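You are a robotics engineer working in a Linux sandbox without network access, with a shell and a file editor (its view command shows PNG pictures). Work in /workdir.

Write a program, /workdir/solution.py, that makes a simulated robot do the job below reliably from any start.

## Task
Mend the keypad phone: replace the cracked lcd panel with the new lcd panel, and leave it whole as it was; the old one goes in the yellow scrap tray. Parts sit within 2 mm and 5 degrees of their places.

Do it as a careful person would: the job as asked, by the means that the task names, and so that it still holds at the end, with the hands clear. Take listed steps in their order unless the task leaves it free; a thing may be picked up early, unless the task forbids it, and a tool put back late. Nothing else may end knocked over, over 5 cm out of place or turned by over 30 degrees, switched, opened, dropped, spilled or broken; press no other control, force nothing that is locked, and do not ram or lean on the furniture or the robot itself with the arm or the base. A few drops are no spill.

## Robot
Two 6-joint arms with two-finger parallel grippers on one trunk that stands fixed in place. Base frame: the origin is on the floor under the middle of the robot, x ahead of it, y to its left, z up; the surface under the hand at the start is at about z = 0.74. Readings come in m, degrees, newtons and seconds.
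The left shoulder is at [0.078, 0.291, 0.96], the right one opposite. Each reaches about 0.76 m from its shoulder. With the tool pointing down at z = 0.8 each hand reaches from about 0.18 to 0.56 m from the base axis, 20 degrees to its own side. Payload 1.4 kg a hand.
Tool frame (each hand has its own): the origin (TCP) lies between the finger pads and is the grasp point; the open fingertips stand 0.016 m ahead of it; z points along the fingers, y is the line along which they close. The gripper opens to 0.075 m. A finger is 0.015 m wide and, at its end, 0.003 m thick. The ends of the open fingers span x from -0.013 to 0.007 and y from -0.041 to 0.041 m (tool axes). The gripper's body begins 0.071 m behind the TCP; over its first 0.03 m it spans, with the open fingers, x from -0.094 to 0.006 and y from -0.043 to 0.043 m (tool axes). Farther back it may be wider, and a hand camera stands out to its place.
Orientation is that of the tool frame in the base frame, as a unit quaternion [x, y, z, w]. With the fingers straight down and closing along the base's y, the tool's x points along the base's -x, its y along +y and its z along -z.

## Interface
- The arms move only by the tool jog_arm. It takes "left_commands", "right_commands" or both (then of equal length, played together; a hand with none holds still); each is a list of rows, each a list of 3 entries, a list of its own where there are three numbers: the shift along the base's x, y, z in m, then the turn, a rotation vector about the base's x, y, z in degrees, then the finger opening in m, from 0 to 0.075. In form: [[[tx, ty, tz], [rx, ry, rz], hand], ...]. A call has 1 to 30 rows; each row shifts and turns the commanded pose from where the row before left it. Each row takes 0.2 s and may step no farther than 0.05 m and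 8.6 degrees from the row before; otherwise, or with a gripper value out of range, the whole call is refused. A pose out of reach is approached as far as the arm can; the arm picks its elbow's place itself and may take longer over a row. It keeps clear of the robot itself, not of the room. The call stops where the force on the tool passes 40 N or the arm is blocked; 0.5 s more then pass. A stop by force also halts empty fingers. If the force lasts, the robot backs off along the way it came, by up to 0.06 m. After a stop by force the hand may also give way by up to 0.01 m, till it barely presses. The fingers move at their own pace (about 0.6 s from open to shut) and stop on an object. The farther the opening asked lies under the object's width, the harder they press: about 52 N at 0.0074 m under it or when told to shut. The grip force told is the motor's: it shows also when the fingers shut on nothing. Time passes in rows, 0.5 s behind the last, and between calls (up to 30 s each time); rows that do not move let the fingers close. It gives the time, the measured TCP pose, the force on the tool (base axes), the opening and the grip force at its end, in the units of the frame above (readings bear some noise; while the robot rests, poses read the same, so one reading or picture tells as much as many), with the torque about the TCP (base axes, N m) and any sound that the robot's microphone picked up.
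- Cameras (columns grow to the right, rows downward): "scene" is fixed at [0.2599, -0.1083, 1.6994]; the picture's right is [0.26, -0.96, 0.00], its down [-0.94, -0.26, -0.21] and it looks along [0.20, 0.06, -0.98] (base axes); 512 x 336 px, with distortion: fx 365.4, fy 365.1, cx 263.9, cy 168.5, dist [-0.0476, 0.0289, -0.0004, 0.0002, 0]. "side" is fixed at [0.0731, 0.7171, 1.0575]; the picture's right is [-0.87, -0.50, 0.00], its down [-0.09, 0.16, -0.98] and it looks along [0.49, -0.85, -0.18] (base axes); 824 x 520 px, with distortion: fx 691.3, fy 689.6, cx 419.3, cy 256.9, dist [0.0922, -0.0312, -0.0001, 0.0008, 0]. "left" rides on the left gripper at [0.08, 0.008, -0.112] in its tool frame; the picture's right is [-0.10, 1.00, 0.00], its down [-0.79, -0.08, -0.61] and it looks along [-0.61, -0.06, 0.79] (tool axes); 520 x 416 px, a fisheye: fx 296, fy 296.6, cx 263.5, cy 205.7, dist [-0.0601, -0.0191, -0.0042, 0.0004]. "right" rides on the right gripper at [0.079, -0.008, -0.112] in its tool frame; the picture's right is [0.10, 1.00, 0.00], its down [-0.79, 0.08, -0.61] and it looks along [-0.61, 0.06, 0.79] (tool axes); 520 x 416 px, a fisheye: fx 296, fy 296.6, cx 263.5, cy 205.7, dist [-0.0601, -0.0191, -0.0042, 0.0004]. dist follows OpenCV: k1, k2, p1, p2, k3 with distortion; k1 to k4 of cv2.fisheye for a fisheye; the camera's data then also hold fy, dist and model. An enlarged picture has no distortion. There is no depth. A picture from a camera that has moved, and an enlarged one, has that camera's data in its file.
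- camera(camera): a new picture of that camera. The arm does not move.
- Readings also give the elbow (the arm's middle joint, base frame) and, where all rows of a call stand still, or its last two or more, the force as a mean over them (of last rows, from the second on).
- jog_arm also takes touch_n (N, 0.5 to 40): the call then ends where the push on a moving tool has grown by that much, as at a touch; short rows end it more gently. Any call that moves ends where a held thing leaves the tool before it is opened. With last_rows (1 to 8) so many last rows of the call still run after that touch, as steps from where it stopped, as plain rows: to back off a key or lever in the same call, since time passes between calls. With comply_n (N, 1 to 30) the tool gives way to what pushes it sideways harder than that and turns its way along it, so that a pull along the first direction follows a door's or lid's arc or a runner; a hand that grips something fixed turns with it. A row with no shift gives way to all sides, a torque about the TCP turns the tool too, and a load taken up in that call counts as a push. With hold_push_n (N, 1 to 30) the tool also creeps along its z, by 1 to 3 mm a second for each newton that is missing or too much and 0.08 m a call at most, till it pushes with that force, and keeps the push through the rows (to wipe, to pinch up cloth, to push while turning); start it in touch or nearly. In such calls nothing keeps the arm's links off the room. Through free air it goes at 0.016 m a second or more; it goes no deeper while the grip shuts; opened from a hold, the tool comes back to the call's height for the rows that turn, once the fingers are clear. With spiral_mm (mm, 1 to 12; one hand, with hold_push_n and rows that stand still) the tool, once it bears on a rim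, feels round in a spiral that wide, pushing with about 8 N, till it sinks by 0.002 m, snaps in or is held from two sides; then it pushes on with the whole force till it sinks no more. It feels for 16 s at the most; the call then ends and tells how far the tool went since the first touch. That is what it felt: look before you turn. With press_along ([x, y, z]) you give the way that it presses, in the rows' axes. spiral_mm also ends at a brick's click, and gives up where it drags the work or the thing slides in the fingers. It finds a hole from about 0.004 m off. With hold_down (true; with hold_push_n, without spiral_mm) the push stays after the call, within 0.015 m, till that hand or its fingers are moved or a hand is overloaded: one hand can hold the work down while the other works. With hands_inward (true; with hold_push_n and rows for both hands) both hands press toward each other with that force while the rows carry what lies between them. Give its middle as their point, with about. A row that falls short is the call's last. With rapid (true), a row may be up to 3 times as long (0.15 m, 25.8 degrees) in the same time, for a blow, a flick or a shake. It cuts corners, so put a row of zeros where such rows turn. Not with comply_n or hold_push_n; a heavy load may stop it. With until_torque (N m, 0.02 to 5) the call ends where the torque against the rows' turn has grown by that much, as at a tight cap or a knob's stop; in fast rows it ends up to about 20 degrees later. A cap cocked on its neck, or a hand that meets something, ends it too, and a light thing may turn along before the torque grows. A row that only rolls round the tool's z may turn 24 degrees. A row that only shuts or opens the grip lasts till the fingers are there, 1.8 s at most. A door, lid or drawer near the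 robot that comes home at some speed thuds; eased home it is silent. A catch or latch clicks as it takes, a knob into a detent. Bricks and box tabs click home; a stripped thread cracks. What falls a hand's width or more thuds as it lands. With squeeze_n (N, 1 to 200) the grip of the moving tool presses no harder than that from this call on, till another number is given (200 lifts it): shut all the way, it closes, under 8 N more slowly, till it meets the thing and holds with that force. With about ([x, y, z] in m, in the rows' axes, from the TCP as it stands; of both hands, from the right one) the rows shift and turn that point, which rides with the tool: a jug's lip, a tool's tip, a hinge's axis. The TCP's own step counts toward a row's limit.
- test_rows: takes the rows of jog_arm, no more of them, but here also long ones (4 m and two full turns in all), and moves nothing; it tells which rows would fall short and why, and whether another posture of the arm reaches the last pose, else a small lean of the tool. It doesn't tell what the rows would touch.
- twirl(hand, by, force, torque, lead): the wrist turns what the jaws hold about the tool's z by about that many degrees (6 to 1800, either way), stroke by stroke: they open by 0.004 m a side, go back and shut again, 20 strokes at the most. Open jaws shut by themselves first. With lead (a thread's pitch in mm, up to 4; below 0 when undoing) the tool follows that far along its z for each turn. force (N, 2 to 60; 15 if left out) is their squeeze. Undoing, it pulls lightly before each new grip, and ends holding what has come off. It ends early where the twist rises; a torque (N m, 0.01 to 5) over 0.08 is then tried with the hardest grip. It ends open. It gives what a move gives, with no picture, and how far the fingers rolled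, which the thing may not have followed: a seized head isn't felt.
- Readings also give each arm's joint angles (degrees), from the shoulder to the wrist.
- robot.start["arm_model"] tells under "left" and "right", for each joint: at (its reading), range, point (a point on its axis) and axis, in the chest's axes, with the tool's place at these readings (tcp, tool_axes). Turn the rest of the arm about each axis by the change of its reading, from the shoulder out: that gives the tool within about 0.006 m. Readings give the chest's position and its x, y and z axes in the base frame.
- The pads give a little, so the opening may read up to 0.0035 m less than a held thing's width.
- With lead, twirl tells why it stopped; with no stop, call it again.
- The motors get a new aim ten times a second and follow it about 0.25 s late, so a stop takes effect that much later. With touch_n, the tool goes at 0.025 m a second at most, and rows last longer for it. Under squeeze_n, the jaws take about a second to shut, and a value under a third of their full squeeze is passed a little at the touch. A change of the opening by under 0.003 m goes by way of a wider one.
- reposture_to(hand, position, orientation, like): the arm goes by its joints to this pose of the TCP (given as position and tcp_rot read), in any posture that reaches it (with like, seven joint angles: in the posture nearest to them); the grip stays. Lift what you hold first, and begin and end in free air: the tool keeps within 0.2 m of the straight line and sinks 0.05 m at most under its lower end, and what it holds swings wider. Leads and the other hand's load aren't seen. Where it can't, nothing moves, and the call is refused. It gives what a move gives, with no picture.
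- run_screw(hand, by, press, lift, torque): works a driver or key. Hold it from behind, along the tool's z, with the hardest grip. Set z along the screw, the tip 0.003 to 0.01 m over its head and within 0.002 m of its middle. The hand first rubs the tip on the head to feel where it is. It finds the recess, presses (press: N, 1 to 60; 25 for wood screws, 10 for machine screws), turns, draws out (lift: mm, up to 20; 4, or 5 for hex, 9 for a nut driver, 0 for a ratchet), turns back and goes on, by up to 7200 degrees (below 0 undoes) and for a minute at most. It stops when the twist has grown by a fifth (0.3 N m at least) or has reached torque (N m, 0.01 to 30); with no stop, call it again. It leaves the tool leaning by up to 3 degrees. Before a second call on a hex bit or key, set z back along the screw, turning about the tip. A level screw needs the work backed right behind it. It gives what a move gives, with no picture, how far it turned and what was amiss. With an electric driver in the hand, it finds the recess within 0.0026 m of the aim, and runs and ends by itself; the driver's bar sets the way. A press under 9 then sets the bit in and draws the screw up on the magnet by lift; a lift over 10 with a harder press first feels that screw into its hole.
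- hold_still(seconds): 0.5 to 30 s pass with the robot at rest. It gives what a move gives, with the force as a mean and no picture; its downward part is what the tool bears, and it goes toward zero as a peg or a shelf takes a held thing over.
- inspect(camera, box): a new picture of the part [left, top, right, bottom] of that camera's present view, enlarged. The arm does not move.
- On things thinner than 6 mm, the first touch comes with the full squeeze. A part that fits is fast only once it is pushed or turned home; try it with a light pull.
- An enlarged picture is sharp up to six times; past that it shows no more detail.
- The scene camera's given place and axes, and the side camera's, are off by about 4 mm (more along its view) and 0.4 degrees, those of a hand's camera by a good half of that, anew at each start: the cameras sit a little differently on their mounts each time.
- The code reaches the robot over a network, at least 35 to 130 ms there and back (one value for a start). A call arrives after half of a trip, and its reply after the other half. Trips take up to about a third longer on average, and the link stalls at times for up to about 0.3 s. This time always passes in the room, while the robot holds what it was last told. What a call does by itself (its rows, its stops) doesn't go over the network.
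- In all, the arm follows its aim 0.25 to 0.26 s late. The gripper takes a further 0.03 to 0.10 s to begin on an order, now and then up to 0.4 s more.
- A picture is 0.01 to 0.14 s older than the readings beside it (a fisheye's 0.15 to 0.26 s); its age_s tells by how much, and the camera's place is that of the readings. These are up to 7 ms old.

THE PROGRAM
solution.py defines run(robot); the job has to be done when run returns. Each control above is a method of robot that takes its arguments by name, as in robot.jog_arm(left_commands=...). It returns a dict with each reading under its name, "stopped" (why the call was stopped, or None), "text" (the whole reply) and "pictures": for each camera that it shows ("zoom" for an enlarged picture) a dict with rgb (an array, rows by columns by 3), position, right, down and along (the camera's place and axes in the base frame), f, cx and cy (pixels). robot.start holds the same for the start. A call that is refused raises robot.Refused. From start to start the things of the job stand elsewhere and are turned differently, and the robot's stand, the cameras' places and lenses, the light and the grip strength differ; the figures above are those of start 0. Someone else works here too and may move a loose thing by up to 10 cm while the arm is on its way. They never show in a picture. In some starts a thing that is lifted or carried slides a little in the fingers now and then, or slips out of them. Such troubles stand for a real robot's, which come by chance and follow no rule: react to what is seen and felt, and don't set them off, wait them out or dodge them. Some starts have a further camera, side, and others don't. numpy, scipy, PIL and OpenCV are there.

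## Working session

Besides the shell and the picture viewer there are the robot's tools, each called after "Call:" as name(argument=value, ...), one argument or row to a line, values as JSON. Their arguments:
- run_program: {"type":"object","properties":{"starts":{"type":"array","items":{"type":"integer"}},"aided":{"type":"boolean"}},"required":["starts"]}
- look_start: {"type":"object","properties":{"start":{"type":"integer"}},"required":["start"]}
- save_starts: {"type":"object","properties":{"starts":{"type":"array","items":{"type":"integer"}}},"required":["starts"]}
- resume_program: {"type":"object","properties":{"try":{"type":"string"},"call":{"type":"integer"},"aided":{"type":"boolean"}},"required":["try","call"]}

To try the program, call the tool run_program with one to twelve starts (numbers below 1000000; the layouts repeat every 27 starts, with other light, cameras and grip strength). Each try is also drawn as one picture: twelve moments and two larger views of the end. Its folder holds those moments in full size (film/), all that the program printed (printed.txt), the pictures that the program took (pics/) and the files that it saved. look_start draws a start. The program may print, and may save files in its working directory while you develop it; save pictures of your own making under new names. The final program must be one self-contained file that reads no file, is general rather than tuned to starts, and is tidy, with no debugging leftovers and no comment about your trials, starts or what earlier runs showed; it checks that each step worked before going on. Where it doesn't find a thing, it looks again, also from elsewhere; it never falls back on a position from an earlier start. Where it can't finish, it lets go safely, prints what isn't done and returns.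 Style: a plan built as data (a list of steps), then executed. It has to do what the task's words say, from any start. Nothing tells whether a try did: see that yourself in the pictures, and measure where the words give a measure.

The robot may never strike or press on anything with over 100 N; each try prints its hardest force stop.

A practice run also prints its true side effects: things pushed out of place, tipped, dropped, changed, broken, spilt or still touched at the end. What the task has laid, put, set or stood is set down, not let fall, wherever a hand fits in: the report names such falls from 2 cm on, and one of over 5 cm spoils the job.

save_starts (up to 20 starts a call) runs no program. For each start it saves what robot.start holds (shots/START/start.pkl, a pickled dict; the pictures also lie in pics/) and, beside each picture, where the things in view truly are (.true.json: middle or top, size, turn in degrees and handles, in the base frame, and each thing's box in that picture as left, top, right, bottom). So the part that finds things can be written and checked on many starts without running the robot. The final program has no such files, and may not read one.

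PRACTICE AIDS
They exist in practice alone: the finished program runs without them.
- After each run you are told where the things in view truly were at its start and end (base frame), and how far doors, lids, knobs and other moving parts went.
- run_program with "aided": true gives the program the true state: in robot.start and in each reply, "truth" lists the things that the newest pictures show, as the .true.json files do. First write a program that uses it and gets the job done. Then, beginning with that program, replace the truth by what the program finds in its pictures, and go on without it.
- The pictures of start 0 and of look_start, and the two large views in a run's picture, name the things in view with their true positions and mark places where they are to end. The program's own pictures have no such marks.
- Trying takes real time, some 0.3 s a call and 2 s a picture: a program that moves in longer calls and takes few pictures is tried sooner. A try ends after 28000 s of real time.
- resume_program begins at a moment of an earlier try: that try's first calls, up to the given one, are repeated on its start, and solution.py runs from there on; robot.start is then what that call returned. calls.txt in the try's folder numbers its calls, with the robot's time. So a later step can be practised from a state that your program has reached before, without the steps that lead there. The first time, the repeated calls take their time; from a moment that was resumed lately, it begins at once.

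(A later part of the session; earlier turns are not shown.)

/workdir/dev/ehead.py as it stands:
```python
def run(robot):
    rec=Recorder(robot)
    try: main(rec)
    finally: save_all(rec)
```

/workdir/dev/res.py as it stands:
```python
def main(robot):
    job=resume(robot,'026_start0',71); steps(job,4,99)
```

```bash
cd /workdir && cat runs/027_start0/trace.txt | cut -c1-230 | head -150
```

```text
===== fit the new panel n 71
direct -37.28 left (270, 13)
relay 0.9 [312.00 -62.00 740.00] -60.0 right (180, -15) left (270, 5)
PICK new panel right (180, -15) n 71
  see new panel 1.0 101 moved [ 5.86  3.56  2.90 -0.27  0.58  3.09] at [547.86 -48.44 742.90] tilt 0.64 seat 
  lined [-1.37 -1.05  0.68  0.01  1.18  0.10] n 79
  see new panel 0.97 98 moved [-0.18  0.03  0.54  0.04  0.04 -0.15] at [547.68 -48.41 743.44] tilt 0.65 seat 
   land 5 5 sank 5.54 ahead [-0.00  2.76  0.97 -0.90 -0.01  0.08] lag 1.4 push 1.88 F [-7.30 -4.20  5.80]
  grip 44.8 n 82 [ 2.07  0.43  0.71 -0.37  0.66 -0.23]
  load new panel 0.93 77 w 44.8 moved [ 0.28  0.26 -1.23 -0.24 -0.05  0.33] seat 
SET DOWN new panel [312.00 -62.00 740.00] n 84
   land 5.95 5.95 sank 6.37 ahead [ 0.07  2.00  0.06 -0.07 -0.00  0.03] lag 1.4 push 0.72 F [-3.10 -3.10  4.30]
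PICK new panel left (270, 5) n 89
  see new panel 1.0 103 moved [-0.01 11.12  2.38 -0.55 -0.01  0.09] at [314.22 -49.84 742.38] tilt 0.55 seat 
  lined [-0.08 -1.35 -1.61  0.70 -0.06  0.03] n 95
  see new panel 0.93 96 moved [-1.08 -0.23 -0.25  0.21  0.10 -0.11] at [313.14 -50.08 742.12] tilt 0.35 seat 
   land 5 5 sank 4.48 ahead [-0.12  3.17 -0.02  0.09  0.02  0.01] lag 1.6 push 1.5 F [-2.40  4.70  6.10]
  grip 33.9 n 98 [-0.65  0.57  1.20 -0.07 -0.29 -0.04]
  load new panel 0.86 71 w 33.9 moved [-0.65 -0.34  0.02 -0.46 -0.23 -0.16] seat 
FIT new panel n 100
  sync left 0.95 159 [ 1.13  1.75  0.03 -0.13 -0.06  0.25]
  load new panel 0.96 80 w 33.9 moved [ 0.02 -0.17  0.17 -0.21  0.20 -0.02] seat [-0.16  3.68 18.48  0.03  0.26  0.24]
  lined [0.56 0.93 0.58 0.43 0.18 0.02] n 109
  sync left 0.98 125 [-0.83 -1.54 -0.21 -0.01  0.08 -0.14]
  load new panel 0.9 75 w 33.9 moved [0.01 0.02 0.07 0.21 0.06 0.03] seat [ 2.86  0.37  5.40  2.55 -1.94 -0.12]
  lined [ 0.00  0.11 -1.04  0.53  0.34 -0.09] n 117
  sync left 0.97 124 [-0.04  0.94 -0.36  0.04  0.06  0.07]
  load new panel 0.98 81 w 33.9 moved [ 0.00  0.04 -0.08 -0.16  0.09 -0.02] seat [ 2.88  2.23  3.47  2.41 -1.84 -0.08]
  lined [ 0.21  0.52 -0.05 -0.22 -0.09  0.05] n 122
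  sync left 0.96 123 [ 0.02 -0.98  0.16  0.03 -0.10 -0.09]
  load new panel 0.9 75 w 33.9 moved [-0.03  0.04  0.05  0.54  0.13  0.05] seat [ 3.28  0.56  5.12  2.66 -2.71  0.01]
   land 3 3 sank 4.15 ahead [-0.08  2.26 -0.09  0.13  0.00 -0.02] lag 1.64 push 0.72 F [-3.20  1.20  2.90]
  sync left 0.98 112 [ 0.62  0.48  1.46 -0.09 -0.09  0.06]
  load new panel 0.96 80 w 33.9 moved [ 0.04 -0.06 -0.12 -0.75 -0.44 -0.10] seat [ 2.30  0.86  2.31  1.96 -2.86 -0.07]
  sync left 0.97 110 [ 3.31  2.06  1.20 -0.12 -0.45  0.46]
  load new panel 0.94 78 w 33.9 moved [-0.01  0.03  0.17 -1.32 -0.04 -0.03] seat [-0.08 -0.16  0.71  0.28 -2.23 -0.05]
  home? [-0.09 -0.14 -0.08 -0.05 -0.14  0.14 -0.12 -0.18  1.28 -0.08 -0.18  1.51]
  sync left 0.96 121 [-2.93 -0.62 -2.90  0.14  0.61 -0.29]
  load new panel 0.95 79 w 33.9 moved [ 0.00  0.12  0.19  1.01 -0.29  0.02] seat [-3.58  1.20  4.96  1.67 -1.49 -0.11]
  lined [ 0.00 -0.46 -0.39 -0.32 -0.25  0.08] n 131
  sync left 0.97 114 [-0.74 -1.76  0.51 -0.01 -0.02 -0.18]
  load new panel 0.98 81 w 33.9 moved [ 0.00 -0.24 -0.04 -1.32  0.18 -0.10] seat [ 1.58 -0.71  5.01  0.59 -2.69 -0.15]
  lined [ 0.03 -0.26  0.95 -0.22 -0.23  0.03] n 137
  sync left 0.96 132 [ 0.19  0.30  0.02  0.09 -0.07 -0.01]
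  load new panel 0.95 79 w 33.9 moved [-0.01  0.02  0.05  0.07  0.14  0.04] seat [ 2.65  1.66  5.96  2.11 -2.67  0.07]
   land 3 3 sank 4.72 ahead [ 0.01  2.11  0.24 -0.07 -0.02  0.00] lag 1.72 push 0.72 F [-5.10  1.70  2.60]
  sync left 0.98 123 [ 0.19 -0.28  1.27 -0.13 -0.12 -0.01]
  load new panel 0.98 80 w 33.9 moved [-0.05  0.23  0.18  1.46  0.37  0.13] seat [ 1.78  2.19  2.68  3.63 -1.96  0.16]
  sync left 0.97 113 [ 3.24  2.16  1.09 -0.08 -0.43  0.41]
  load new panel 0.95 79 w 33.9 moved [ 0.03 -0.22 -0.06 -2.50 -0.31 -0.15] seat [-0.25 -0.20  0.67  0.37 -1.62 -0.00]
  home? [-0.24 -0.20  0.03 -0.24 -0.20  0.33 -0.26 -0.20  1.02 -0.26 -0.20  1.31]
  sync left 0.95 119 [-3.11 -0.30 -2.93  0.18  0.58 -0.27]
  load new panel 0.98 79 w 33.9 moved [ 0.02  0.21  0.23  1.66 -0.51  0.03] seat [-4.68  1.63  3.70  2.50 -1.05 -0.03]
  lined [-0.07 -0.23 -0.86 -0.11  0.05  0.03] n 148
  sync left 0.98 120 [-0.43 -1.05  0.56 -0.03  0.05 -0.05]
  load new panel 0.89 72 w 33.9 moved [-0.05  0.12  0.29  1.42  1.04  0.09] seat [ 2.08  0.28  4.94  3.62 -1.54  0.03]
  lined [-0.27  0.00 -0.38  0.21 -0.03 -0.24] n 153
  sync left 0.97 112 [ 0.10 -0.15 -0.29  0.04 -0.01 -0.03]
  load new panel 0.8 65 w 33.9 moved [-0.07  0.06  0.28  0.94  0.67  0.13] seat [ 2.82  0.93  4.56  3.14 -1.67 -0.18]
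  lined [-0.24 -0.17 -0.64  0.31  0.12  0.04] n 156
  sync left 0.97 112 [-0.42 -0.86  0.19 -0.01  0.02 -0.11]
  load new panel 0.98 81 w 33.9 moved [ 0.10 -0.42 -0.82 -4.09 -1.19 -0.31] seat [ 2.32 -0.25  3.69 -1.80 -3.39 -0.29]
  lined [ 0.45 -3.12 -0.13  0.28 -0.06 -0.14] n 164
  sync left 0.95 137 [0.48 1.27 0.24 0.02 0.03 0.23]
  load new panel 0.99 81 w 33.9 moved [ 0.00 -0.01  0.02 -0.11 -0.29 -0.04] seat [ 0.12  2.99  4.97  2.02 -2.50  0.06]
  lined [-0.39 -0.08 -0.23 -0.36 -0.16 -0.12] n 168
  sync left 0.94 129 [-0.12 -0.45 -0.20  0.03 -0.09 -0.06]
  load new panel 0.9 73 w 33.9 moved [-0.00  0.08  0.11  0.85  0.41  0.09] seat [ 2.56  0.53  4.63  2.90 -2.56 -0.11]
   land 3 3 sank 3.47 ahead [-0.02  2.26  0.41 -0.38  0.01 -0.00] lag 1.81 push 0.72 F [-7.20  2.40  3.30]
  sync left 0.93 119 [ 0.79 -0.14  1.48 -0.10 -0.10  0.04]
  load new panel 0.88 71 w 33.9 moved [-0.04  0.30  0.43  2.70  0.59  0.16] seat [ 1.94  0.99  3.06  5.69 -1.52  0.00]
  sync left 0.93 110 [ 2.77  2.10  0.94 -0.08 -0.48  0.29]
  load new panel 0.98 79 w 33.9 moved [ 0.05 -0.40 -0.37 -4.57 -0.73 -0.19] seat [-0.25 -0.28  0.94  0.83 -1.63  0.02]
  home? [-0.23 -0.28  0.11 -0.26 -0.28  0.77 -0.25 -0.27  1.10 -0.28 -0.28  1.77]
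  sync left 0.94 134 [-1.30 -1.36 -1.44  0.07  0.23 -0.29]
  load new panel 0.99 80 w 33.9 moved [-0.00 -0.05  0.04 -0.27 -0.17 -0.04] seat [-2.90  0.67  6.73  1.01 -1.06 -0.07]
  lined [-0.30 -0.12  0.28 -0.01  0.11  0.04] n 180
  sync left 0.94 132 [-2.66 -1.27 -1.16  0.13  0.38 -0.15]
  load new panel 1.0 81 w 33.9 moved [-0.03  0.29  0.25  1.97  0.59  0.19] seat [-0.06 -0.00  4.31  4.39 -1.55  0.03]
  lined [-0.55  0.37 -0.13  0.33  0.14 -0.01] n 185
  sync left 0.95 132 [ 0.43  0.56  0.21 -0.02 -0.08  0.04]
  load new panel 0.93 75 w 33.9 moved [ 0.01 -0.29 -0.17 -1.91 -0.29 -0.13] seat [ 3.59  1.01  4.88  0.37 -2.56 -0.06]
  lined [-0.27  0.01 -0.34 -0.46 -0.28  0.05] n 191
  sync left 0.94 135 [-0.17 -0.10 -0.25  0.04  0.04 -0.01]
  load new panel 0.98 79 w 33.9 moved [ 0.01  0.04 -0.05  0.11 -0.00 -0.00] seat [ 2.62  0.96  4.30  2.05 -2.95  0.04]
   land 3 3 sank 3.4 ahead [-0.05  2.55 -0.02  0.07  0.00  0.01] lag 1.88 push 0.72 F [-2.70  0.80  2.80]
  sync left 0.94 127 [ 0.65  0.25  1.60 -0.08 -0.10  0.06]
  load new panel 0.98 79 w 33.9 moved [-0.05  0.27  0.27  2.20  0.79  0.21] seat [ 2.00  1.44  2.77  4.30 -1.94  0.17]
  sync left 0.92 121 [ 3.14  1.64  1.05 -0.13 -0.47  0.31]
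  load new panel 0.99 80 w 33.9 moved [ 0.04 -0.26 -0.20 -2.81 -0.77 -0.16] seat [-0.25 -0.32  1.13  1.07 -2.01  0.04]
  home? [-0.22 -0.32  0.09 -0.26 -0.33  0.95 -0.24 -0.31  1.32 -0.28 -0.32  2.18]
TROUBLE fit the new panel the new panel does not go into its seat n 197
SET DOWN new panel [354.00 184.00 740.00] n 199
   land 9.59 9.59 sank 9.23 ahead [ 0.09  2.31  0.23 -0.27  0.12  0.00] lag 1.8 push 0.67 F [-2.30  1.40  4.20]
direct 1.5 left (270, 5)
PICK new panel left (270, 5) n 206
  see new panel 1.0 103 moved [ 0.67  0.59  0.47 -0.29 -0.48  0.10] at [354.43 185.24 740.47] tilt 0.56 seat 
  lined [-2.17  0.87  0.31  0.06 -0.59 -0.23] n 211
  see new panel 0.95 98 moved [-0.23 -0.11  0.51 -0.06 -0.05 -0.05] at [354.20 185.13 740.98] tilt 0.64 seat 
   land 5 5 sank 5.47 ahead [-0.01  2.46 -0.06  0.06 -0.01 -0.02] lag 1.46 push 1.1 F [-3.00  1.20  3.80]
  grip 33.9 n 214 [ 2.75  0.15  0.73 -0.28 -0.83  0.18]
  load new panel 0.9 73 w 33.9 moved [-0.95  0.20  0.18 -0.30  0.30 -0.01] seat 
FIT new panel n 216
  sync left 0.94 142 [-3.14 -1.60 -2.08  0.21  0.57 -0.37]
  load new panel 0.96 78 w 33.9 moved [ 0.07 -0.16  0.05 -0.30  0.17 -0.07] seat [ 0.18 -1.64 23.59 -0.32 -0.36 -0.66]
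  lined [ 0.87 -0.15  0.18  0.53  0.17  0.04] n 225
  sync left 0.96 109 [-0.61 -0.26 -0.57 -0.12  0.08  0.08]
  load new panel 0.96 78 w 33.9 moved [ 0.00  0.04 -0.01  0.04  0.08 -0.00] seat [ 2.00  1.95  4.48  2.27 -1.83  0.10]
  lined [0.30 0.41 0.44 0.23 0.23 0.13] n 231
  sync left 0.97 117 [ 0.27 -0.31  0.15  0.03 -0.06 -0.07]
  load new panel 0.98 79 w 33.9 moved [-0.00 -0.02 -0.03 -0.01 -0.20 -0.04] seat [ 3.42  1.31  5.51  2.43 -2.53  0.02]
   land 3 3 sank 4.03 ahead [-0.01  2.29 -0.12  0.09 -0.01  0.01] lag 1.64 push 0.72 F [-2.20  0.50  2.30]
  sync left 0.96 108 [ 0.16 -0.04  1.23 -0.07 -0.03  0.04]
  load new panel 0.95 77 w 33.9 moved [-0.04  0.21  0.18  1.62  0.77  0.16] seat [ 1.98  2.02  2.89  4.14 -1.39  0.14]
  sync left 0.97 108 [ 3.42  1.69  1.29 -0.17 -0.48  0.37]
  load new panel 0.93 75 w 33.9 moved [ 0.04 -0.22 -0.08 -2.98 -0.32 -0.19] seat [-0.25 -0.22  0.62  0.65 -1.12  0.03]
  home? [-0.24 -0.23  0.01 -0.27 -0.23  0.53 -0.24 -0.21  0.70 -0.27 -0.22  1.22]
  sync left 0.94 185 [-3.42 -0.95 -2.71  0.34  0.49 -0.31]
  see new panel 0.99 102 moved [-1.81 -0.36 -1.42 -0.48  1.10 -0.31] at [523.30  74.07 765.77] tilt 0.48 seat [ 0.31 -0.16  0.40  0.08 -0.47 -0.04]
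  home? [ 0.30 -0.15  0.23  0.33 -0.15  0.29  0.30 -0.17  0.51  0.33 -0.17  0.58]
===== put the board back n 240
direct 1.5 left (270, 0)
PICK board left (270, 0) n 240
  see board 0.94 138 moved [-1.42 -1.25 -0.39  0.03 -0.04 -0.10] at [361.84 337.24 738.06] tilt 0.41 seat 
  lined [-2.28  0.35 -1.05 -0.22 -1.17  0.06] n 245
  see board 0.81 119 moved [-0.06 -0.06  0.55 -0.05  0.11  0.02] at [361.78 337.19 738.61] tilt 0.45 seat 
  lined [-0.48  0.19  0.56 -0.04 -0.63 -0.03] n 248
  see board 0.83 122 moved [-0.22  0.23 -0.02 -0.02  0.03  0.01] at [361.56 337.42 738.58] tilt 0.46 seat 
   land 5 5 sank 5.52 ahead [-0.02  2.48  0.09 -0.04 -0.08 -0.03] lag 1.62 push 1.07 F [-4.30  0.10  6.00]
  grip 41.3 n 251 [ 0.56 -0.07  0.09 -0.14 -0.89 -0.03]
  load board 0.72 99 w 41.3 moved [-0.00  0.07 -1.68 -0.33 -0.52 -0.13] seat 
FIT board n 253
  sync left 0.98 102 [-0.07 -1.41  0.49 -0.08  0.05 -0.23]
  load board 0.82 111 w 41.3 moved [ 0.08 -0.42  0.53 -0.25 -0.07 -0.14] seat [-0.07 -4.20 23.31 -0.56 -0.33 -0.93]
  lined [-0.23 -0.27 -0.64  0.54  0.26 -0.09] n 259
  sync left 0.99 139 [ 0.52  0.66  0.31  0.03 -0.15  0.16]
  load board 0.87 118 w 41.3 moved [-0.02 -0.09  0.12 -0.11 -0.07 -0.01] seat [ 1.31 -0.03  5.25  0.07 -0.01  0.05]
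   land 3 3 sank 6.42 ahead [-0.02  2.05 -0.27  0.35 -0.01 -0.01] lag 1.62 push 0.71 F [-3.00  1.60  0.90]
  sync left 0.97 153 [ 0.24  0.08  0.71 -0.01 -0.09  0.03]
  load board 0.88 119 w 41.3 moved [ 0.02  0.06  0.02  0.05 -0.70 -0.18] seat [-0.41  0.61 -0.44  0.29 -0.28 -0.12]
  sync left 0.84 159 [-0.28 -0.40  0.53 -0.15  0.05 -0.03]
  load board 0.88 116 w 41.3 moved [-0.01 -0.36  0.78 -0.03  0.03  0.22] seat [-0.17  0.03 -0.55  0.20 -0.26  0.07]
  home? [-0.10  0.00 -0.83 -0.23  0.00 -0.46 -0.10  0.05 -0.64 -0.23  0.05 -0.26]
  sync left 0.92 167 [-0.07  0.39 -1.63  0.20  0.12 -0.02]
  see board 0.93 137 moved [ 0.73  0.14 -0.34  0.29 -0.21  0.05] at [522.85  98.17 768.22] tilt 0.66 seat [-0.13  0.06 -0.70  0.52 -0.41  0.07]
  home? [-0.06  0.04 -1.35 -0.20  0.03 -0.36 -0.06  0.09 -1.05 -0.20  0.09 -0.06]
===== put the back on n 268
direct 1.5 left (270, 0)
PICK back left (270, 0) n 268
  see back 0.88 93 moved [-0.57  0.34 -0.09  0.07  0.13 -0.04] at [355.57 259.42 738.61] tilt 0.41 seat 
```

```bash
cd /workdir && sed -n '/===== put the back on/,$p' runs/027_start0/trace.txt | cut -c1-230
```

```text
===== put the back on n 268
direct 1.5 left (270, 0)
PICK back left (270, 0) n 268
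  see back 0.88 93 moved [-0.57  0.34 -0.09  0.07  0.13 -0.04] at [355.57 259.42 738.61] tilt 0.41 seat 
  lined [ 1.24  0.24  1.03 -0.06 -0.11 -0.07] n 274
  see back 0.87 92 moved [ 0.25 -0.56  0.32  0.23 -0.04 -0.06] at [355.83 258.86 738.93] tilt 0.63 seat 
  lined [-0.08  0.35 -0.55  0.02 -0.36 -0.08] n 277
  see back 0.92 97 moved [-0.20  1.20  0.50  0.13  0.29  0.00] at [355.63 260.06 739.43] tilt 0.74 seat 
  grip 47.9 n 279 [-0.15  1.27  1.04 -0.04 -0.05  0.09]
  load back 0.91 96 w 47.9 moved [ 0.04 -0.06 -0.01 -0.44  0.06  0.12] seat 
FIT back n 281
  sync left 0.99 81 [ 0.32 -1.18  0.89 -0.04 -0.04 -0.16]
  load back 0.87 91 w 47.9 moved [ 0.05  0.01 -0.11 -0.03 -0.26  0.02] seat [ 1.57 -1.48 22.06 -0.05 -0.69 -0.18]
  lined [-0.27  0.50  0.23  0.31  0.12 -0.03] n 289
  sync left 0.95 93 [-0.79  0.79 -1.47 -0.20  0.14  0.15]
  load back 0.9 94 w 47.9 moved [-0.06  0.08 -0.14  0.00  0.14 -0.04] seat [ 0.73  0.22  4.07 -0.19  0.26  0.09]
  lined [-0.19  0.28  0.33  0.26  0.06 -0.06] n 291
  sync left 0.93 83 [ 0.11  1.09 -0.26 -0.29  0.02  0.16]
  load back 0.85 89 w 47.9 moved [ 0.03 -0.11  0.11 -0.09 -0.02  0.03] seat [ 1.51  0.41  5.63 -0.43 -0.06  0.14]
   land 3 3 sank 2.97 ahead [-0.03  2.28 -0.11  0.08  0.00 -0.00] lag 1.52 push 0.71 F [-1.40  0.40  0.90]
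  sync left 0.95 93 [ 0.59  0.00  1.28  0.25 -0.01 -0.00]
  load back 0.88 92 w 47.9 moved [-0.02  0.09 -0.12  0.09 -0.09 -0.01] seat [0.79 0.61 3.81 0.01 0.14 0.10]
  sync left 0.99 93 [ 3.68 -4.46  7.10 -0.58 -1.16 -0.15]
  load back 0.84 88 w 47.9 moved [ 0.03 -0.07  0.10 -0.15  0.17  0.04] seat [ 0.10  0.02 -0.22  0.11  0.35  0.09]
  home? [ 0.19 -0.02 -0.18  0.01 -0.02  0.04  0.19  0.06 -0.47  0.01  0.06 -0.26]
  sync left 0.76 97 [-7.55  4.37  0.52  0.62 -3.62  0.01]
  see back 0.93 99 moved [-4.76  3.47  3.11  0.24 -4.08  0.03] at [521.86  98.51 775.69] tilt 4.68 seat [-1.12  0.39  8.77 -0.29 -4.67  0.11]
  home? [-0.94  0.35  7.11 -1.13  0.35  6.52 -1.10  0.45 11.02 -1.29  0.44 10.43]
TROUBLE put the back on the back is not down in its seat n 300
direct 1.5 left (270, 0)
PICK back left (270, 0) n 302
  sync left 0.99 157 [ 3.71 -1.98 -7.37  0.24  4.63 -0.12]
  see back 0.62 66 moved [-0.68 -3.18  5.70 -0.99  1.35 -0.02] at [521.18  95.32 781.39] tilt 3.56 seat [-1.80 -2.79 14.47 -1.28 -3.32  0.13]
  lined [ 0.42 -1.56 -1.29  0.73  0.72 -0.08] n 307
  sync left 0.96 93 [ 1.32  1.90 -0.15 -0.08  0.16  0.20]
  see back 0.6 64 moved [-1.92  7.93  0.20  1.13  3.80 -0.06] at [519.27 103.26 781.59] tilt 0.5 seat [-3.71  5.15 14.67 -0.14  0.48  0.08]
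  lined [ 0.71 -0.04  0.72 -0.76 -0.71  0.24] n 312
  sync left 0.94 92 [ 0.29  0.49 -1.37 -1.01 -0.05 -0.13]
  see back 0.55 59 moved [ 0.87 -6.64  1.67 -0.92  3.75 -0.28] at [520.13  96.62 783.27] tilt 4.36 seat [-2.85 -1.49 16.35 -1.06  4.23 -0.20]
  lined [ 0.48 -0.17  1.33 -0.55 -0.97  0.28] n 323
  sync left 0.94 93 [-0.84 -0.22  1.12  1.23 -0.08  0.08]
  see back 0.57 60 moved [ 2.95  5.15  1.11 -0.13 -3.91  0.30] at [523.09 101.77 784.37] tilt 1.23 seat [ 0.11  3.66 17.45 -1.19  0.32  0.06]
  lined [-1.01 -0.16  0.43  0.57  0.95 -0.12] n 329
  sync left 0.96 93 [-0.51 -0.60 -0.21 -0.09  0.09 -0.05]
  see back 0.58 62 moved [-1.02  0.44 -0.40  0.18 -0.15 -0.04] at [522.07 102.22 783.98] tilt 1.03 seat [-0.91  4.10 17.06 -1.01  0.17  0.01]
  grip 0.0 n 331 [-0.20  2.07 -0.62 -0.58 -0.85  0.09]
TROUBLE put the back on the fingers missed the back n 331
direct 1.5 left (270, 0)
PICK back left (270, 0) n 333
  sync left 0.92 116 [-0.61 -1.45  0.77 -0.12  0.01 -0.19]
  see back 0.68 79 moved [ 2.55 -7.66 -2.31  0.67  0.01  0.01] at [524.62  94.56 781.67] tilt 0.38 seat [ 1.64 -3.55 14.75 -0.34  0.17  0.02]
  lined [-0.64 -0.08  0.55  0.15  0.21 -0.04] n 338
  sync left 0.99 96 [ 0.10  1.49 -0.88  0.12 -0.01  0.17]
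  see back 0.63 66 moved [-3.00 -4.21 -1.53 -5.96  0.56  1.06] at [521.62  90.35 780.13] tilt 6.34 seat [-1.36 -7.76 13.21 -6.30  0.73  1.08]
  lined [-1.98  1.20  0.85  0.32  0.51 -0.58] n 345
  sync left 0.89 125 [ 0.53 -0.13  0.31  0.14 -0.03 -0.04]
  see back 0.6 64 moved [ 2.32  4.25 -6.66  2.88  0.27 -0.54] at [523.93  94.60 773.48] tilt 3.56 seat [ 0.95 -3.51  6.55 -3.42  1.01  0.57]
  lined [-0.37 -0.54 -0.21 -0.12  0.58 -0.32] n 355
  sync left 0.97 111 [ 0.13  0.14  0.02 -0.12 -0.05  0.04]
  see back 0.96 102 moved [-0.91  3.47 -6.58  3.51 -0.83 -0.48] at [523.02  98.07 766.89] tilt 0.2 seat [ 0.04 -0.04 -0.03  0.09  0.17  0.09]
  lined [ 0.15 -0.26 -0.01  0.04 -0.60  0.22] n 358
  sync left 0.98 126 [-0.12 -0.67  0.06 -0.09  0.05 -0.08]
  see back 0.94 100 moved [ 0.02  0.04 -0.03 -0.09  0.01  0.00] at [523.04  98.11 766.87] tilt 0.18 seat [ 0.06 -0.00 -0.05  0.01  0.18  0.10]
  grip 47.7 n 360 [-0.20  0.12 -0.13  0.64 -0.01 -0.23]
  load back 0.84 88 w 47.7 moved [-0.07  0.47  0.08  0.02 -0.11  0.15] seat 
FIT back n 362
  sync left 0.92 85 [ 0.02  1.99 -3.32 -2.58  0.06 -0.07]
  load back 0.8 84 w 47.7 moved [ 0.10 -0.37  0.61 -0.49 -0.01  0.14] seat [-1.67  1.91 14.71 -3.03  0.13 -0.07]
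  lined [ 0.35 -0.15 -0.81 -0.25 -0.03  0.09] n 368
  sync left 0.9 72 [-0.21 -0.91  2.01  1.07  0.05  0.15]
  load back 0.87 91 w 47.7 moved [-0.06  0.35 -0.59  0.45  0.05 -0.16] seat [ 0.67 -0.54  6.04  1.37 -0.48  0.07]
  lined [ 0.20 -0.47 -0.72  0.41  0.08  0.01] n 371
  sync left 0.98 95 [ 0.03 -1.30  0.97  1.28 -0.14 -0.04]
  load back 0.88 92 w 47.7 moved [ 0.00  0.06 -0.10  0.04 -0.06 -0.03] seat [ 0.66 -1.35  5.60  1.29 -0.12 -0.07]
  lined [0.43 0.42 0.02 0.39 0.21 0.05] n 374
  sync left 0.98 97 [-0.45 -0.20 -0.12  0.25  0.03 -0.09]
  load back 0.86 90 w 47.7 moved [ 0.02 -0.05  0.11 -0.07 -0.01  0.05] seat [ 1.07 -0.17  5.45  0.28  0.09 -0.00]
   land 3 3 sank 7.31 ahead [-0.02  2.15 -0.12  0.28  0.01 -0.02] lag 1.91 push 0.71 F [-5.10  2.00  1.00]
   land 3 7 sank 7.55 ahead [ 0.02  2.56 -0.07  0.30  0.08 -0.01] lag 1.91 push 0.71 F [-5.60  2.60  3.20]
  sync left 0.99 95 [ 0.85 -0.30  2.06 -0.03 -0.25 -0.07]
  load back 0.87 91 w 47.7 moved [ 0.03 -0.06 -0.03 -0.22 -0.04 -0.03] seat [ 0.09 -0.01 -0.07  0.16  0.43 -0.07]
  sync left 0.98 95 [ 2.25 -2.44  5.49 -0.74 -0.74  0.05]
  load back 0.87 91 w 47.7 moved [ 0.00 -0.01  0.07 -0.11 -0.14  0.01] seat [ 0.04  0.01 -0.14  0.07  0.40 -0.09]
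  home? [-0.04  0.05 -0.04  0.13  0.05  0.09 -0.04 -0.03 -0.38  0.13 -0.03 -0.24]
  sync left 0.95 152 [-2.10  2.16 -7.01  0.80  0.92 -0.01]
  see back 0.87 93 moved [-1.82  3.10 -4.88  0.59  0.51  0.24] at [523.01  98.09 766.99] tilt 0.31 seat [ 0.03 -0.03  0.07  0.14  0.27 -0.02]
  home? [ 0.01 -0.02  0.05  0.06 -0.02  0.33  0.01 -0.04 -0.18  0.06 -0.04  0.10]
===== draw the hands clear n 384
===== end n 385
```

View /workdir/runs/027_start0/film.png

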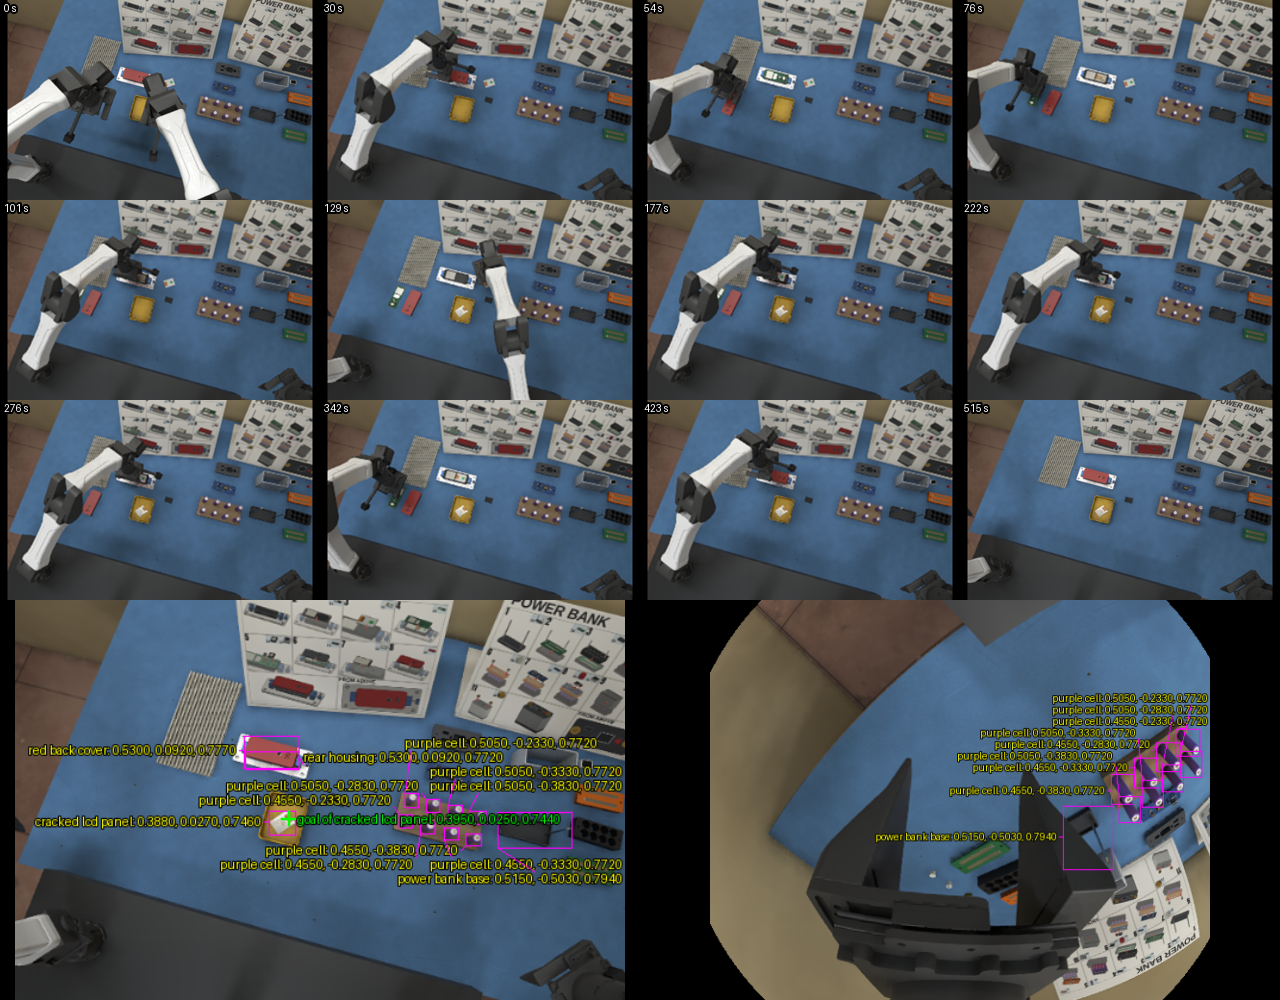

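```bash
cd /workdir && wc -l src/*.py dev/*.py | tail -60 && cat mk.sh dev/r.sh && cat src/a_geom.py src/b_vision.py
```

```text
    86 src/a_geom.py
   248 src/b_vision.py
    50 src/c_shapes.py
   258 src/d_arm.py
    67 src/e_bench.py
    65 src/f_parts.py
   394 src/g_job.py
     2 dev/all.py
  1215 dev/core.py
    47 dev/devtools.py
    22 dev/e1.py
    15 dev/e2.py
    21 dev/e3.py
    15 dev/e4.py
    17 dev/e5.py
    24 dev/e6.py
    16 dev/e7.py
    19 dev/e8.py
    15 dev/e9.py
     4 dev/ehead.py
   133 dev/fit.py
    48 dev/kin.py
    92 dev/lab.py
    15 dev/mont.py
    72 dev/off.py
    17 dev/plot.py
     2 dev/res.py
    15 dev/sn.py
     8 dev/sub.py
    21 dev/t1.py
    19 dev/t10.py
    18 dev/t11.py
     7 dev/t12.py
     8 dev/t2.py
    18 dev/t3.py
    18 dev/t4.py
    11 dev/t5.py
    14 dev/t6.py
     6 dev/t7.py
    39 dev/t8.py
    15 dev/t9.py
  3196 total
#!/bin/bash
# dev build: core + dev tools + experiment
cd /workdir; cat src/[a-y]_*.py dev/devtools.py > dev/core.py; cat dev/core.py "$@" > solution.py; python3 -c "import ast;ast.parse(open('solution.py').read())"
#!/bin/bash
# r.sh run call first [last] : build a resuming solution
cat > /workdir/dev/res.py <<X
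def main(robot):
    job=resume(robot,'$1',$2); steps(job,$3,${4:-99})
X
/workdir/mk.sh dev/ehead.py dev/res.py
import itertools
import time
from dataclasses import dataclass, replace

import cv2
import numpy as np
from scipy.ndimage import gaussian_filter1d
from scipy.spatial.transform import Rotation

cv2.setNumThreads(1)


# ---------------------------------------------------------------- geometry (mm, 4 x 4 poses)

def turn(vector):
    """Rotation matrix of a rotation vector in degrees."""
    return cv2.Rodrigues(np.radians(np.asarray(vector, float)))[0]


def turn_of(matrix):
    return np.degrees(Rotation.from_matrix(matrix[:3, :3]).as_rotvec())


def frame(place=(0, 0, 0), axes=None):
    pose = np.eye(4)
    pose[:3, 3] = place
    if axes is not None:
        pose[:3, :3] = axes
    return pose


def shift(x=0.0, y=0.0, z=0.0):
    return frame((x, y, z))


def spin(x=0.0, y=0.0, z=0.0):
    return frame(axes=turn((x, y, z)))


def nudged(step):
    return frame(step[:3], turn(step[3:]))


def inverse(pose):
    return frame(-pose[:3, :3].T @ pose[:3, 3], pose[:3, :3].T)


def carry(pose, points):
    return np.asarray(points, float) @ pose[:3, :3].T + pose[:3, 3]


def gap(goal, pose):
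    """The shift and the turn, in the outer axes, that lead from pose to goal."""
    return np.r_[goal[:3, 3] - pose[:3, 3], turn_of(goal[:3, :3] @ pose[:3, :3].T)]


def moved(pose, step):
    return frame(pose[:3, 3] + step[:3], turn(step[3:]) @ pose[:3, :3])


def heading(pose):
    return np.degrees(np.arctan2(pose[1, 0], pose[0, 0]))


def tilt(pose):
    return np.degrees(np.arccos(np.clip(pose[2, 2], -1, 1)))


def level(pose):
    return frame(pose[:3, 3], turn((0, 0, heading(pose))))


def squared(axes):
    u, _, v = np.linalg.svd(np.array(axes, float))
    return u @ v


def pointing(place, azimuth, lean):
    """Fingers down, the tool's x toward azimuth, the fingertips tipped that way by lean."""
    return frame(place, turn((0, 0, azimuth)) @ np.diag([1.0, -1, -1]) @ turn((0, lean, 0)))


def corners(low, high):
    return np.array(list(itertools.product(*zip(low, high))), float)


# ---------------------------------------------------------------- pictures

class Picture:
    def __init__(self, data, pose=None):
        self.rgb = np.asarray(data["rgb"], np.float32)
        self.size = np.array(self.rgb.shape[1::-1])
        self.focal = np.array([data["f"], data.get("fy", data["f"])])
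        self.centre = np.array([data["cx"], data["cy"]])
        self.lens, self.dist = data.get("model"), data.get("dist")
        axes = squared(np.array([data["right"], data["down"], data["along"]]).T)
        self.pose = frame(np.array(data["position"]) * 1000, axes) if pose is None else pose

    def pixels(self, seen):
        """Pixels of points given in the camera's frame."""
        flat = seen[:, :2] / np.maximum(seen[:, 2:], 1e-3)
        if self.lens == "fisheye":
            radius = np.hypot(seen[:, 0], seen[:, 1]) + 1e-9
            angle = np.arctan2(radius, seen[:, 2])
            bent = angle * np.polyval([*self.dist[::-1], 1], angle ** 2)
            flat = seen[:, :2] * (bent / radius)[:, None]
        elif self.lens:
            k1, k2, _, _, k3 = self.dist
            flat = flat * np.polyval([k3, k2, k1, 1], np.minimum((flat ** 2).sum(1), 1.5))[:, None]
        return flat * self.focal + self.centre

    def project(self, points):
        return self.pixels(carry(inverse(self.pose), points))

    def holds(self, pixels, margin=3):
        return ((pixels > margin) & (pixels < self.size - 1 - margin)).all(1)

    def sample(self, pixels):
        pixels = pixels.astype(np.float32)
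        return cv2.remap(self.rgb, pixels[..., 0], pixels[..., 1], cv2.INTER_LINEAR, borderMode=cv2.BORDER_REPLICATE)

    def box_round(self, points, margin):
        pixels = self.project(points)
        low = np.clip(pixels.min(0) - margin, 0, self.size - 30)
        high = np.clip(pixels.max(0) + margin, low + 30, self.size)
        return [int(v) for v in (*low, *high)]


class Outline:
    """Points on a thing's edges, each with the edge's direction and its outward side."""

    def __init__(self, points, along, outward, slack):
        self.points, self.along, self.outward = (np.array(v, float) for v in (points, along, outward))
        self.slack = np.broadcast_to(slack, len(self.points))

    def __add__(self, other):
        return Outline(*(np.concatenate([a, b]) for a, b in zip(vars(self).values(), vars(other).values())))

    def only(self, chosen):
        return Outline(*(v[chosen] for v in vars(self).values()))

    def at(self, pose):
        axes = pose[:3, :3].T
        return Outline(carry(pose, self.points), self.along @ axes, self.outward @ axes, self.slack)


def flat_outline(points, outward, z, slack):
    outward = np.c_[np.array(outward, float), np.zeros(len(points))]
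    return Outline(np.c_[np.array(points, float), np.full(len(points), z)], np.cross((0, 0, 1), outward), outward, slack)


def rectangle(xs, ys, z, radius=0.0, pitch=4.0, sides="nsew", slack=0.1):
    """The rim of a level face. slack tells how far the wall under it may face the camera."""
    points, outward = [], []
    inset = max(radius, 0.7)
    for side, normal, edge, span in (("s", (0, -1), ys[0], xs), ("n", (0, 1), ys[1], xs),
                                     ("w", (-1, 0), xs[0], ys), ("e", (1, 0), xs[1], ys)):
        if side in sides:
            count = max(2, round((span[1] - span[0] - 2 * inset) / pitch))
            for t in np.linspace(span[0] + inset, span[1] - inset, 2 * count + 1)[1::2]:
                points.append((t, edge) if side in "ns" else (edge, t))
                outward.append(normal)
    for i, j in itertools.product((0, 1), repeat=2):
        if radius > 2 and "we"[i] in sides and "sn"[j] in sides:
            sign = np.array([2 * i - 1, 2 * j - 1])
            for angle in np.radians((15, 45, 75)):
                normal = sign * (np.cos(angle), np.sin(angle))
                points.append((xs[i], ys[j]) + radius * (normal - sign))
                outward.append(normal)
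    return flat_outline(points, outward, z, slack)


def foot(xs, ys, z, radius=0.0, pitch=4.0):
    """The lower rim of upright walls, which shows only where they face the camera."""
    rim = rectangle(xs, ys, z, radius, pitch)
    return Outline(rim.points, rim.along, -rim.outward, -0.1)


def ellipse(x, y, z, a, b, count=12):
    angles = np.arange(count) * 2 * np.pi / count
    round_ = np.c_[np.cos(angles), np.sin(angles)]
    normals = round_ / (a, b)
    return flat_outline((x, y) + round_ * (a, b), normals / np.linalg.norm(normals, axis=1)[:, None], z, 1.0)


def circle(x, y, z, radius, count=12):
    return ellipse(x, y, z, radius, radius, count)


def screened(eye, points, blocks):
    """Which points lie behind one of the blocks (pose, low corner, high corner) as seen from eye."""
    hidden = np.zeros(len(points), bool)
    for pose, low, high in blocks:
        start = carry(inverse(pose), points)
        way = carry(inverse(pose), eye) - start + 1e-9
        near, far = (low - start) / way, (high - start) / way
        enter, leave = np.minimum(near, far).max(1), np.maximum(near, far).min(1)
        hidden |= (enter < leave) & (enter > 0.002) & (enter < 1)
    return hidden


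def find_edges(picture, pixels, normals, reach):
    """How far along each normal the likeliest colour edge lies, and how strong it is."""
    steps = np.arange(-reach - 2, reach + 2.01, 0.25)
    line = pixels[:, None] + normals[:, None] * steps[None, :, None]
    across = normals[:, None, ::-1] * (-1.5, 1.5)
    profile = sum(picture.sample(line + k * across) for k in (-1, 0, 1)) / 3
    slope = 4 * np.linalg.norm(gaussian_filter1d(profile, 2.5, axis=1, order=1), axis=2)
    peak = np.zeros(slope.shape, bool)
    peak[:, 8:-8] = (slope[:, 8:-8] >= slope[:, 7:-9]) & (slope[:, 8:-8] > slope[:, 9:-7])
    best = np.clip((peak * np.sqrt(slope) * np.exp(-0.5 * (steps / reach) ** 2)).argmax(1), 1, len(steps) - 2)
    rows = np.arange(len(pixels))
    before, at, after = (slope[rows, best + k] for k in (-1, 0, 1))
    between = np.clip(0.5 * (before - after) / np.minimum(before - 2 * at + after, -1e-6), -1, 1)
    return steps[best] + 0.25 * between, at * peak[rows, best]


class Shape:
    """An outline and the boxes (low corner, high corner) of the same thing that can hide parts of it."""

    def __init__(self, outline, boxes=()):
        self.outline, self.boxes = outline, list(boxes)

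    def __add__(self, other):
        return Shape(self.outline + other.outline, self.boxes + other.boxes)

    def at(self, pose):
        """The shape after a shift."""
        return Shape(self.outline.at(pose), [carry(pose, box) for box in self.boxes])

    def blocks(self, pose):
        return [(pose, low, high) for low, high in self.boxes]

    def seen(self, picture, pose, blocks):
        """The outline's points that show in the picture, their pixels and the edges' normals there."""
        placed, eye = self.outline.at(pose), picture.pose[:3, 3]
        sight = eye - placed.points
        facing = (sight * placed.outward).sum(1) / np.linalg.norm(sight, axis=1)
        pixels = picture.project(placed.points)
        shown = (facing < placed.slack) & picture.holds(pixels) & ~screened(eye, placed.points, [*blocks, *self.blocks(pose)])
        tangents = picture.project(placed.points + 0.05 * placed.along) - pixels
        normals = tangents[:, ::-1] * (1, -1) / (np.linalg.norm(tangents, axis=1)[:, None] + 1e-9)
        return self.outline.points[shown], pixels[shown], normals[shown]


class Fit:
    """A pose, the share and count of outline points that lie on edges, and the pose's uncertainty."""

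    def __init__(self, pose, share=0.0, count=0, spread=np.full(6, 99.0)):
        self.pose, self.share, self.count, self.spread = pose, share, count, spread


LOOSE = (30, 30, 30, 15, 15, 15)


def track(picture, shape, pose, reaches=(12, 8, 5, 3, 2, 2), blocks=(), doubt=LOOSE, prior=None):
    """Fits a shape to the picture's edges, starting from pose. doubt is how far it may be from prior."""
    prior = pose if prior is None else prior
    view = inverse(picture.pose)
    firmness = 0.5 / np.array(doubt, float)
    for reach in reaches:
        points, pixels, normals = shape.seen(picture, pose, blocks)
        if len(points) < 8:
            return Fit(pose)
        offsets, strength = find_edges(picture, pixels, normals, reach)
        edges = pixels + normals * offsets[:, None]

        def misfit(trial):
            return ((picture.pixels(carry(view @ trial, points)) - edges) * normals).sum(1)

        errors = misfit(pose)
        slopes = np.array([(misfit(pose @ nudged(0.01 * axis)) - errors) / 0.01 for axis in np.eye(6)]).T
        away = inverse(prior) @ pose
        away = np.r_[away[:3, 3], turn_of(away)]
        step = np.zeros(6)
        for scale in np.geomspace(reach, max(0.3, reach / 6), 6):
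            weights = (strength > 3) / (1 + ((errors + slopes @ step) / scale) ** 2)
            normal = slopes.T @ (slopes * weights[:, None]) + np.diag(firmness ** 2)
            step = -np.linalg.solve(normal, slopes.T @ (weights * errors) + firmness ** 2 * away)
        pose = pose @ nudged(step)
    good = (np.abs(misfit(pose)) < 0.7) & (strength > 3)
    return Fit(pose, good.mean(), good.sum(), 0.5 * np.sqrt(np.diag(np.linalg.inv(normal))))


def edge_field(picture, blur):
    """For each pixel, the cosine and sine of twice the edge normal's angle, scaled by how clear the edge is."""
    image = cv2.GaussianBlur(picture.rgb, (0, 0), 1.0)
    gx, gy = (cv2.Sobel(image, -1, *order, scale=1 / 8) for order in ((1, 0), (0, 1)))
    xx, yy, xy = ((a * b).sum(2) for a, b in ((gx, gx), (gy, gy), (gx, gy)))
    return cv2.GaussianBlur(np.dstack([xx - yy, 2 * xy]) / (xx + yy + 25)[..., None], (0, 0), blur)


def sweep(picture, shape, poses, span, blocks=(), keep=4):
    """The level shifts of the poses, up to span, that lay the outline best on the picture's edges."""
    scale = picture.focal[0] / np.linalg.norm(poses[0][:3, 3] - picture.pose[:3, 3])
    pitch = max(3 / scale, span / 20)
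    field = edge_field(picture, 0.7 * pitch * scale)
    steps = np.arange(-round(span / pitch), round(span / pitch) + 1) * pitch
    shifts = np.array([(x, y, 0) for x in steps for y in steps])
    found = []
    for pose in poses:
        points, _, normals = shape.seen(picture, pose, blocks)
        if len(points) < 8:
            continue
        pixels = picture.project((carry(pose, points) + shifts[:, None]).reshape(-1, 3)).reshape(len(shifts), -1, 2)
        values = cv2.remap(field, *np.moveaxis(pixels.astype(np.float32), 2, 0), cv2.INTER_LINEAR)
        doubled = np.c_[normals[:, 0] ** 2 - normals[:, 1] ** 2, 2 * normals[:, 0] * normals[:, 1]]
        scores = (values * doubled).sum(2).mean(1).reshape(len(steps), -1).astype(np.float32)
        peaks = np.flatnonzero(scores >= cv2.dilate(scores, np.ones((3, 3))))
        found += [(scores.flat[peak], shift(*shifts[peak]) @ pose) for peak in peaks]
    return [pose for _, pose in sorted(found, key=lambda item: -item[0])[:keep]]


def locate(picture, shape, pose, span, turns=(0,), lifts=(0,), blocks=(), doubt=LOOSE, keep=4, enough=0.85):
    """The best fit of a shape within span of pose, also tried at those turns about its z and those heights."""
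    guesses = [shift(z=lift) @ pose @ spin(z=angle) for angle in turns for lift in lifts]
    best = Fit(pose)
    for guess, reaches in itertools.product(sweep(picture, shape, guesses, span, blocks, keep), ((5, 3), (12, 8, 5, 3))):
        fit = track(picture, shape, guess, reaches + (3, 2, 2), blocks, doubt)
        if fit.count > best.count:
            best = fit
        if best.share > enough:
            break
    return best


def refit(picture, shape, pose, blocks, doubt, span):
    """The fit of a shape that should be very near pose, but may have slid within span."""
    fit = track(picture, shape, pose, (5, 3, 3, 2, 2), blocks, doubt)
    if fit.share > 0.8:
        return fit
    return max(fit, locate(picture, shape, pose, span, (0, -5, 5), blocks=blocks, doubt=4 * np.array(doubt)), key=lambda each: each.share)
```

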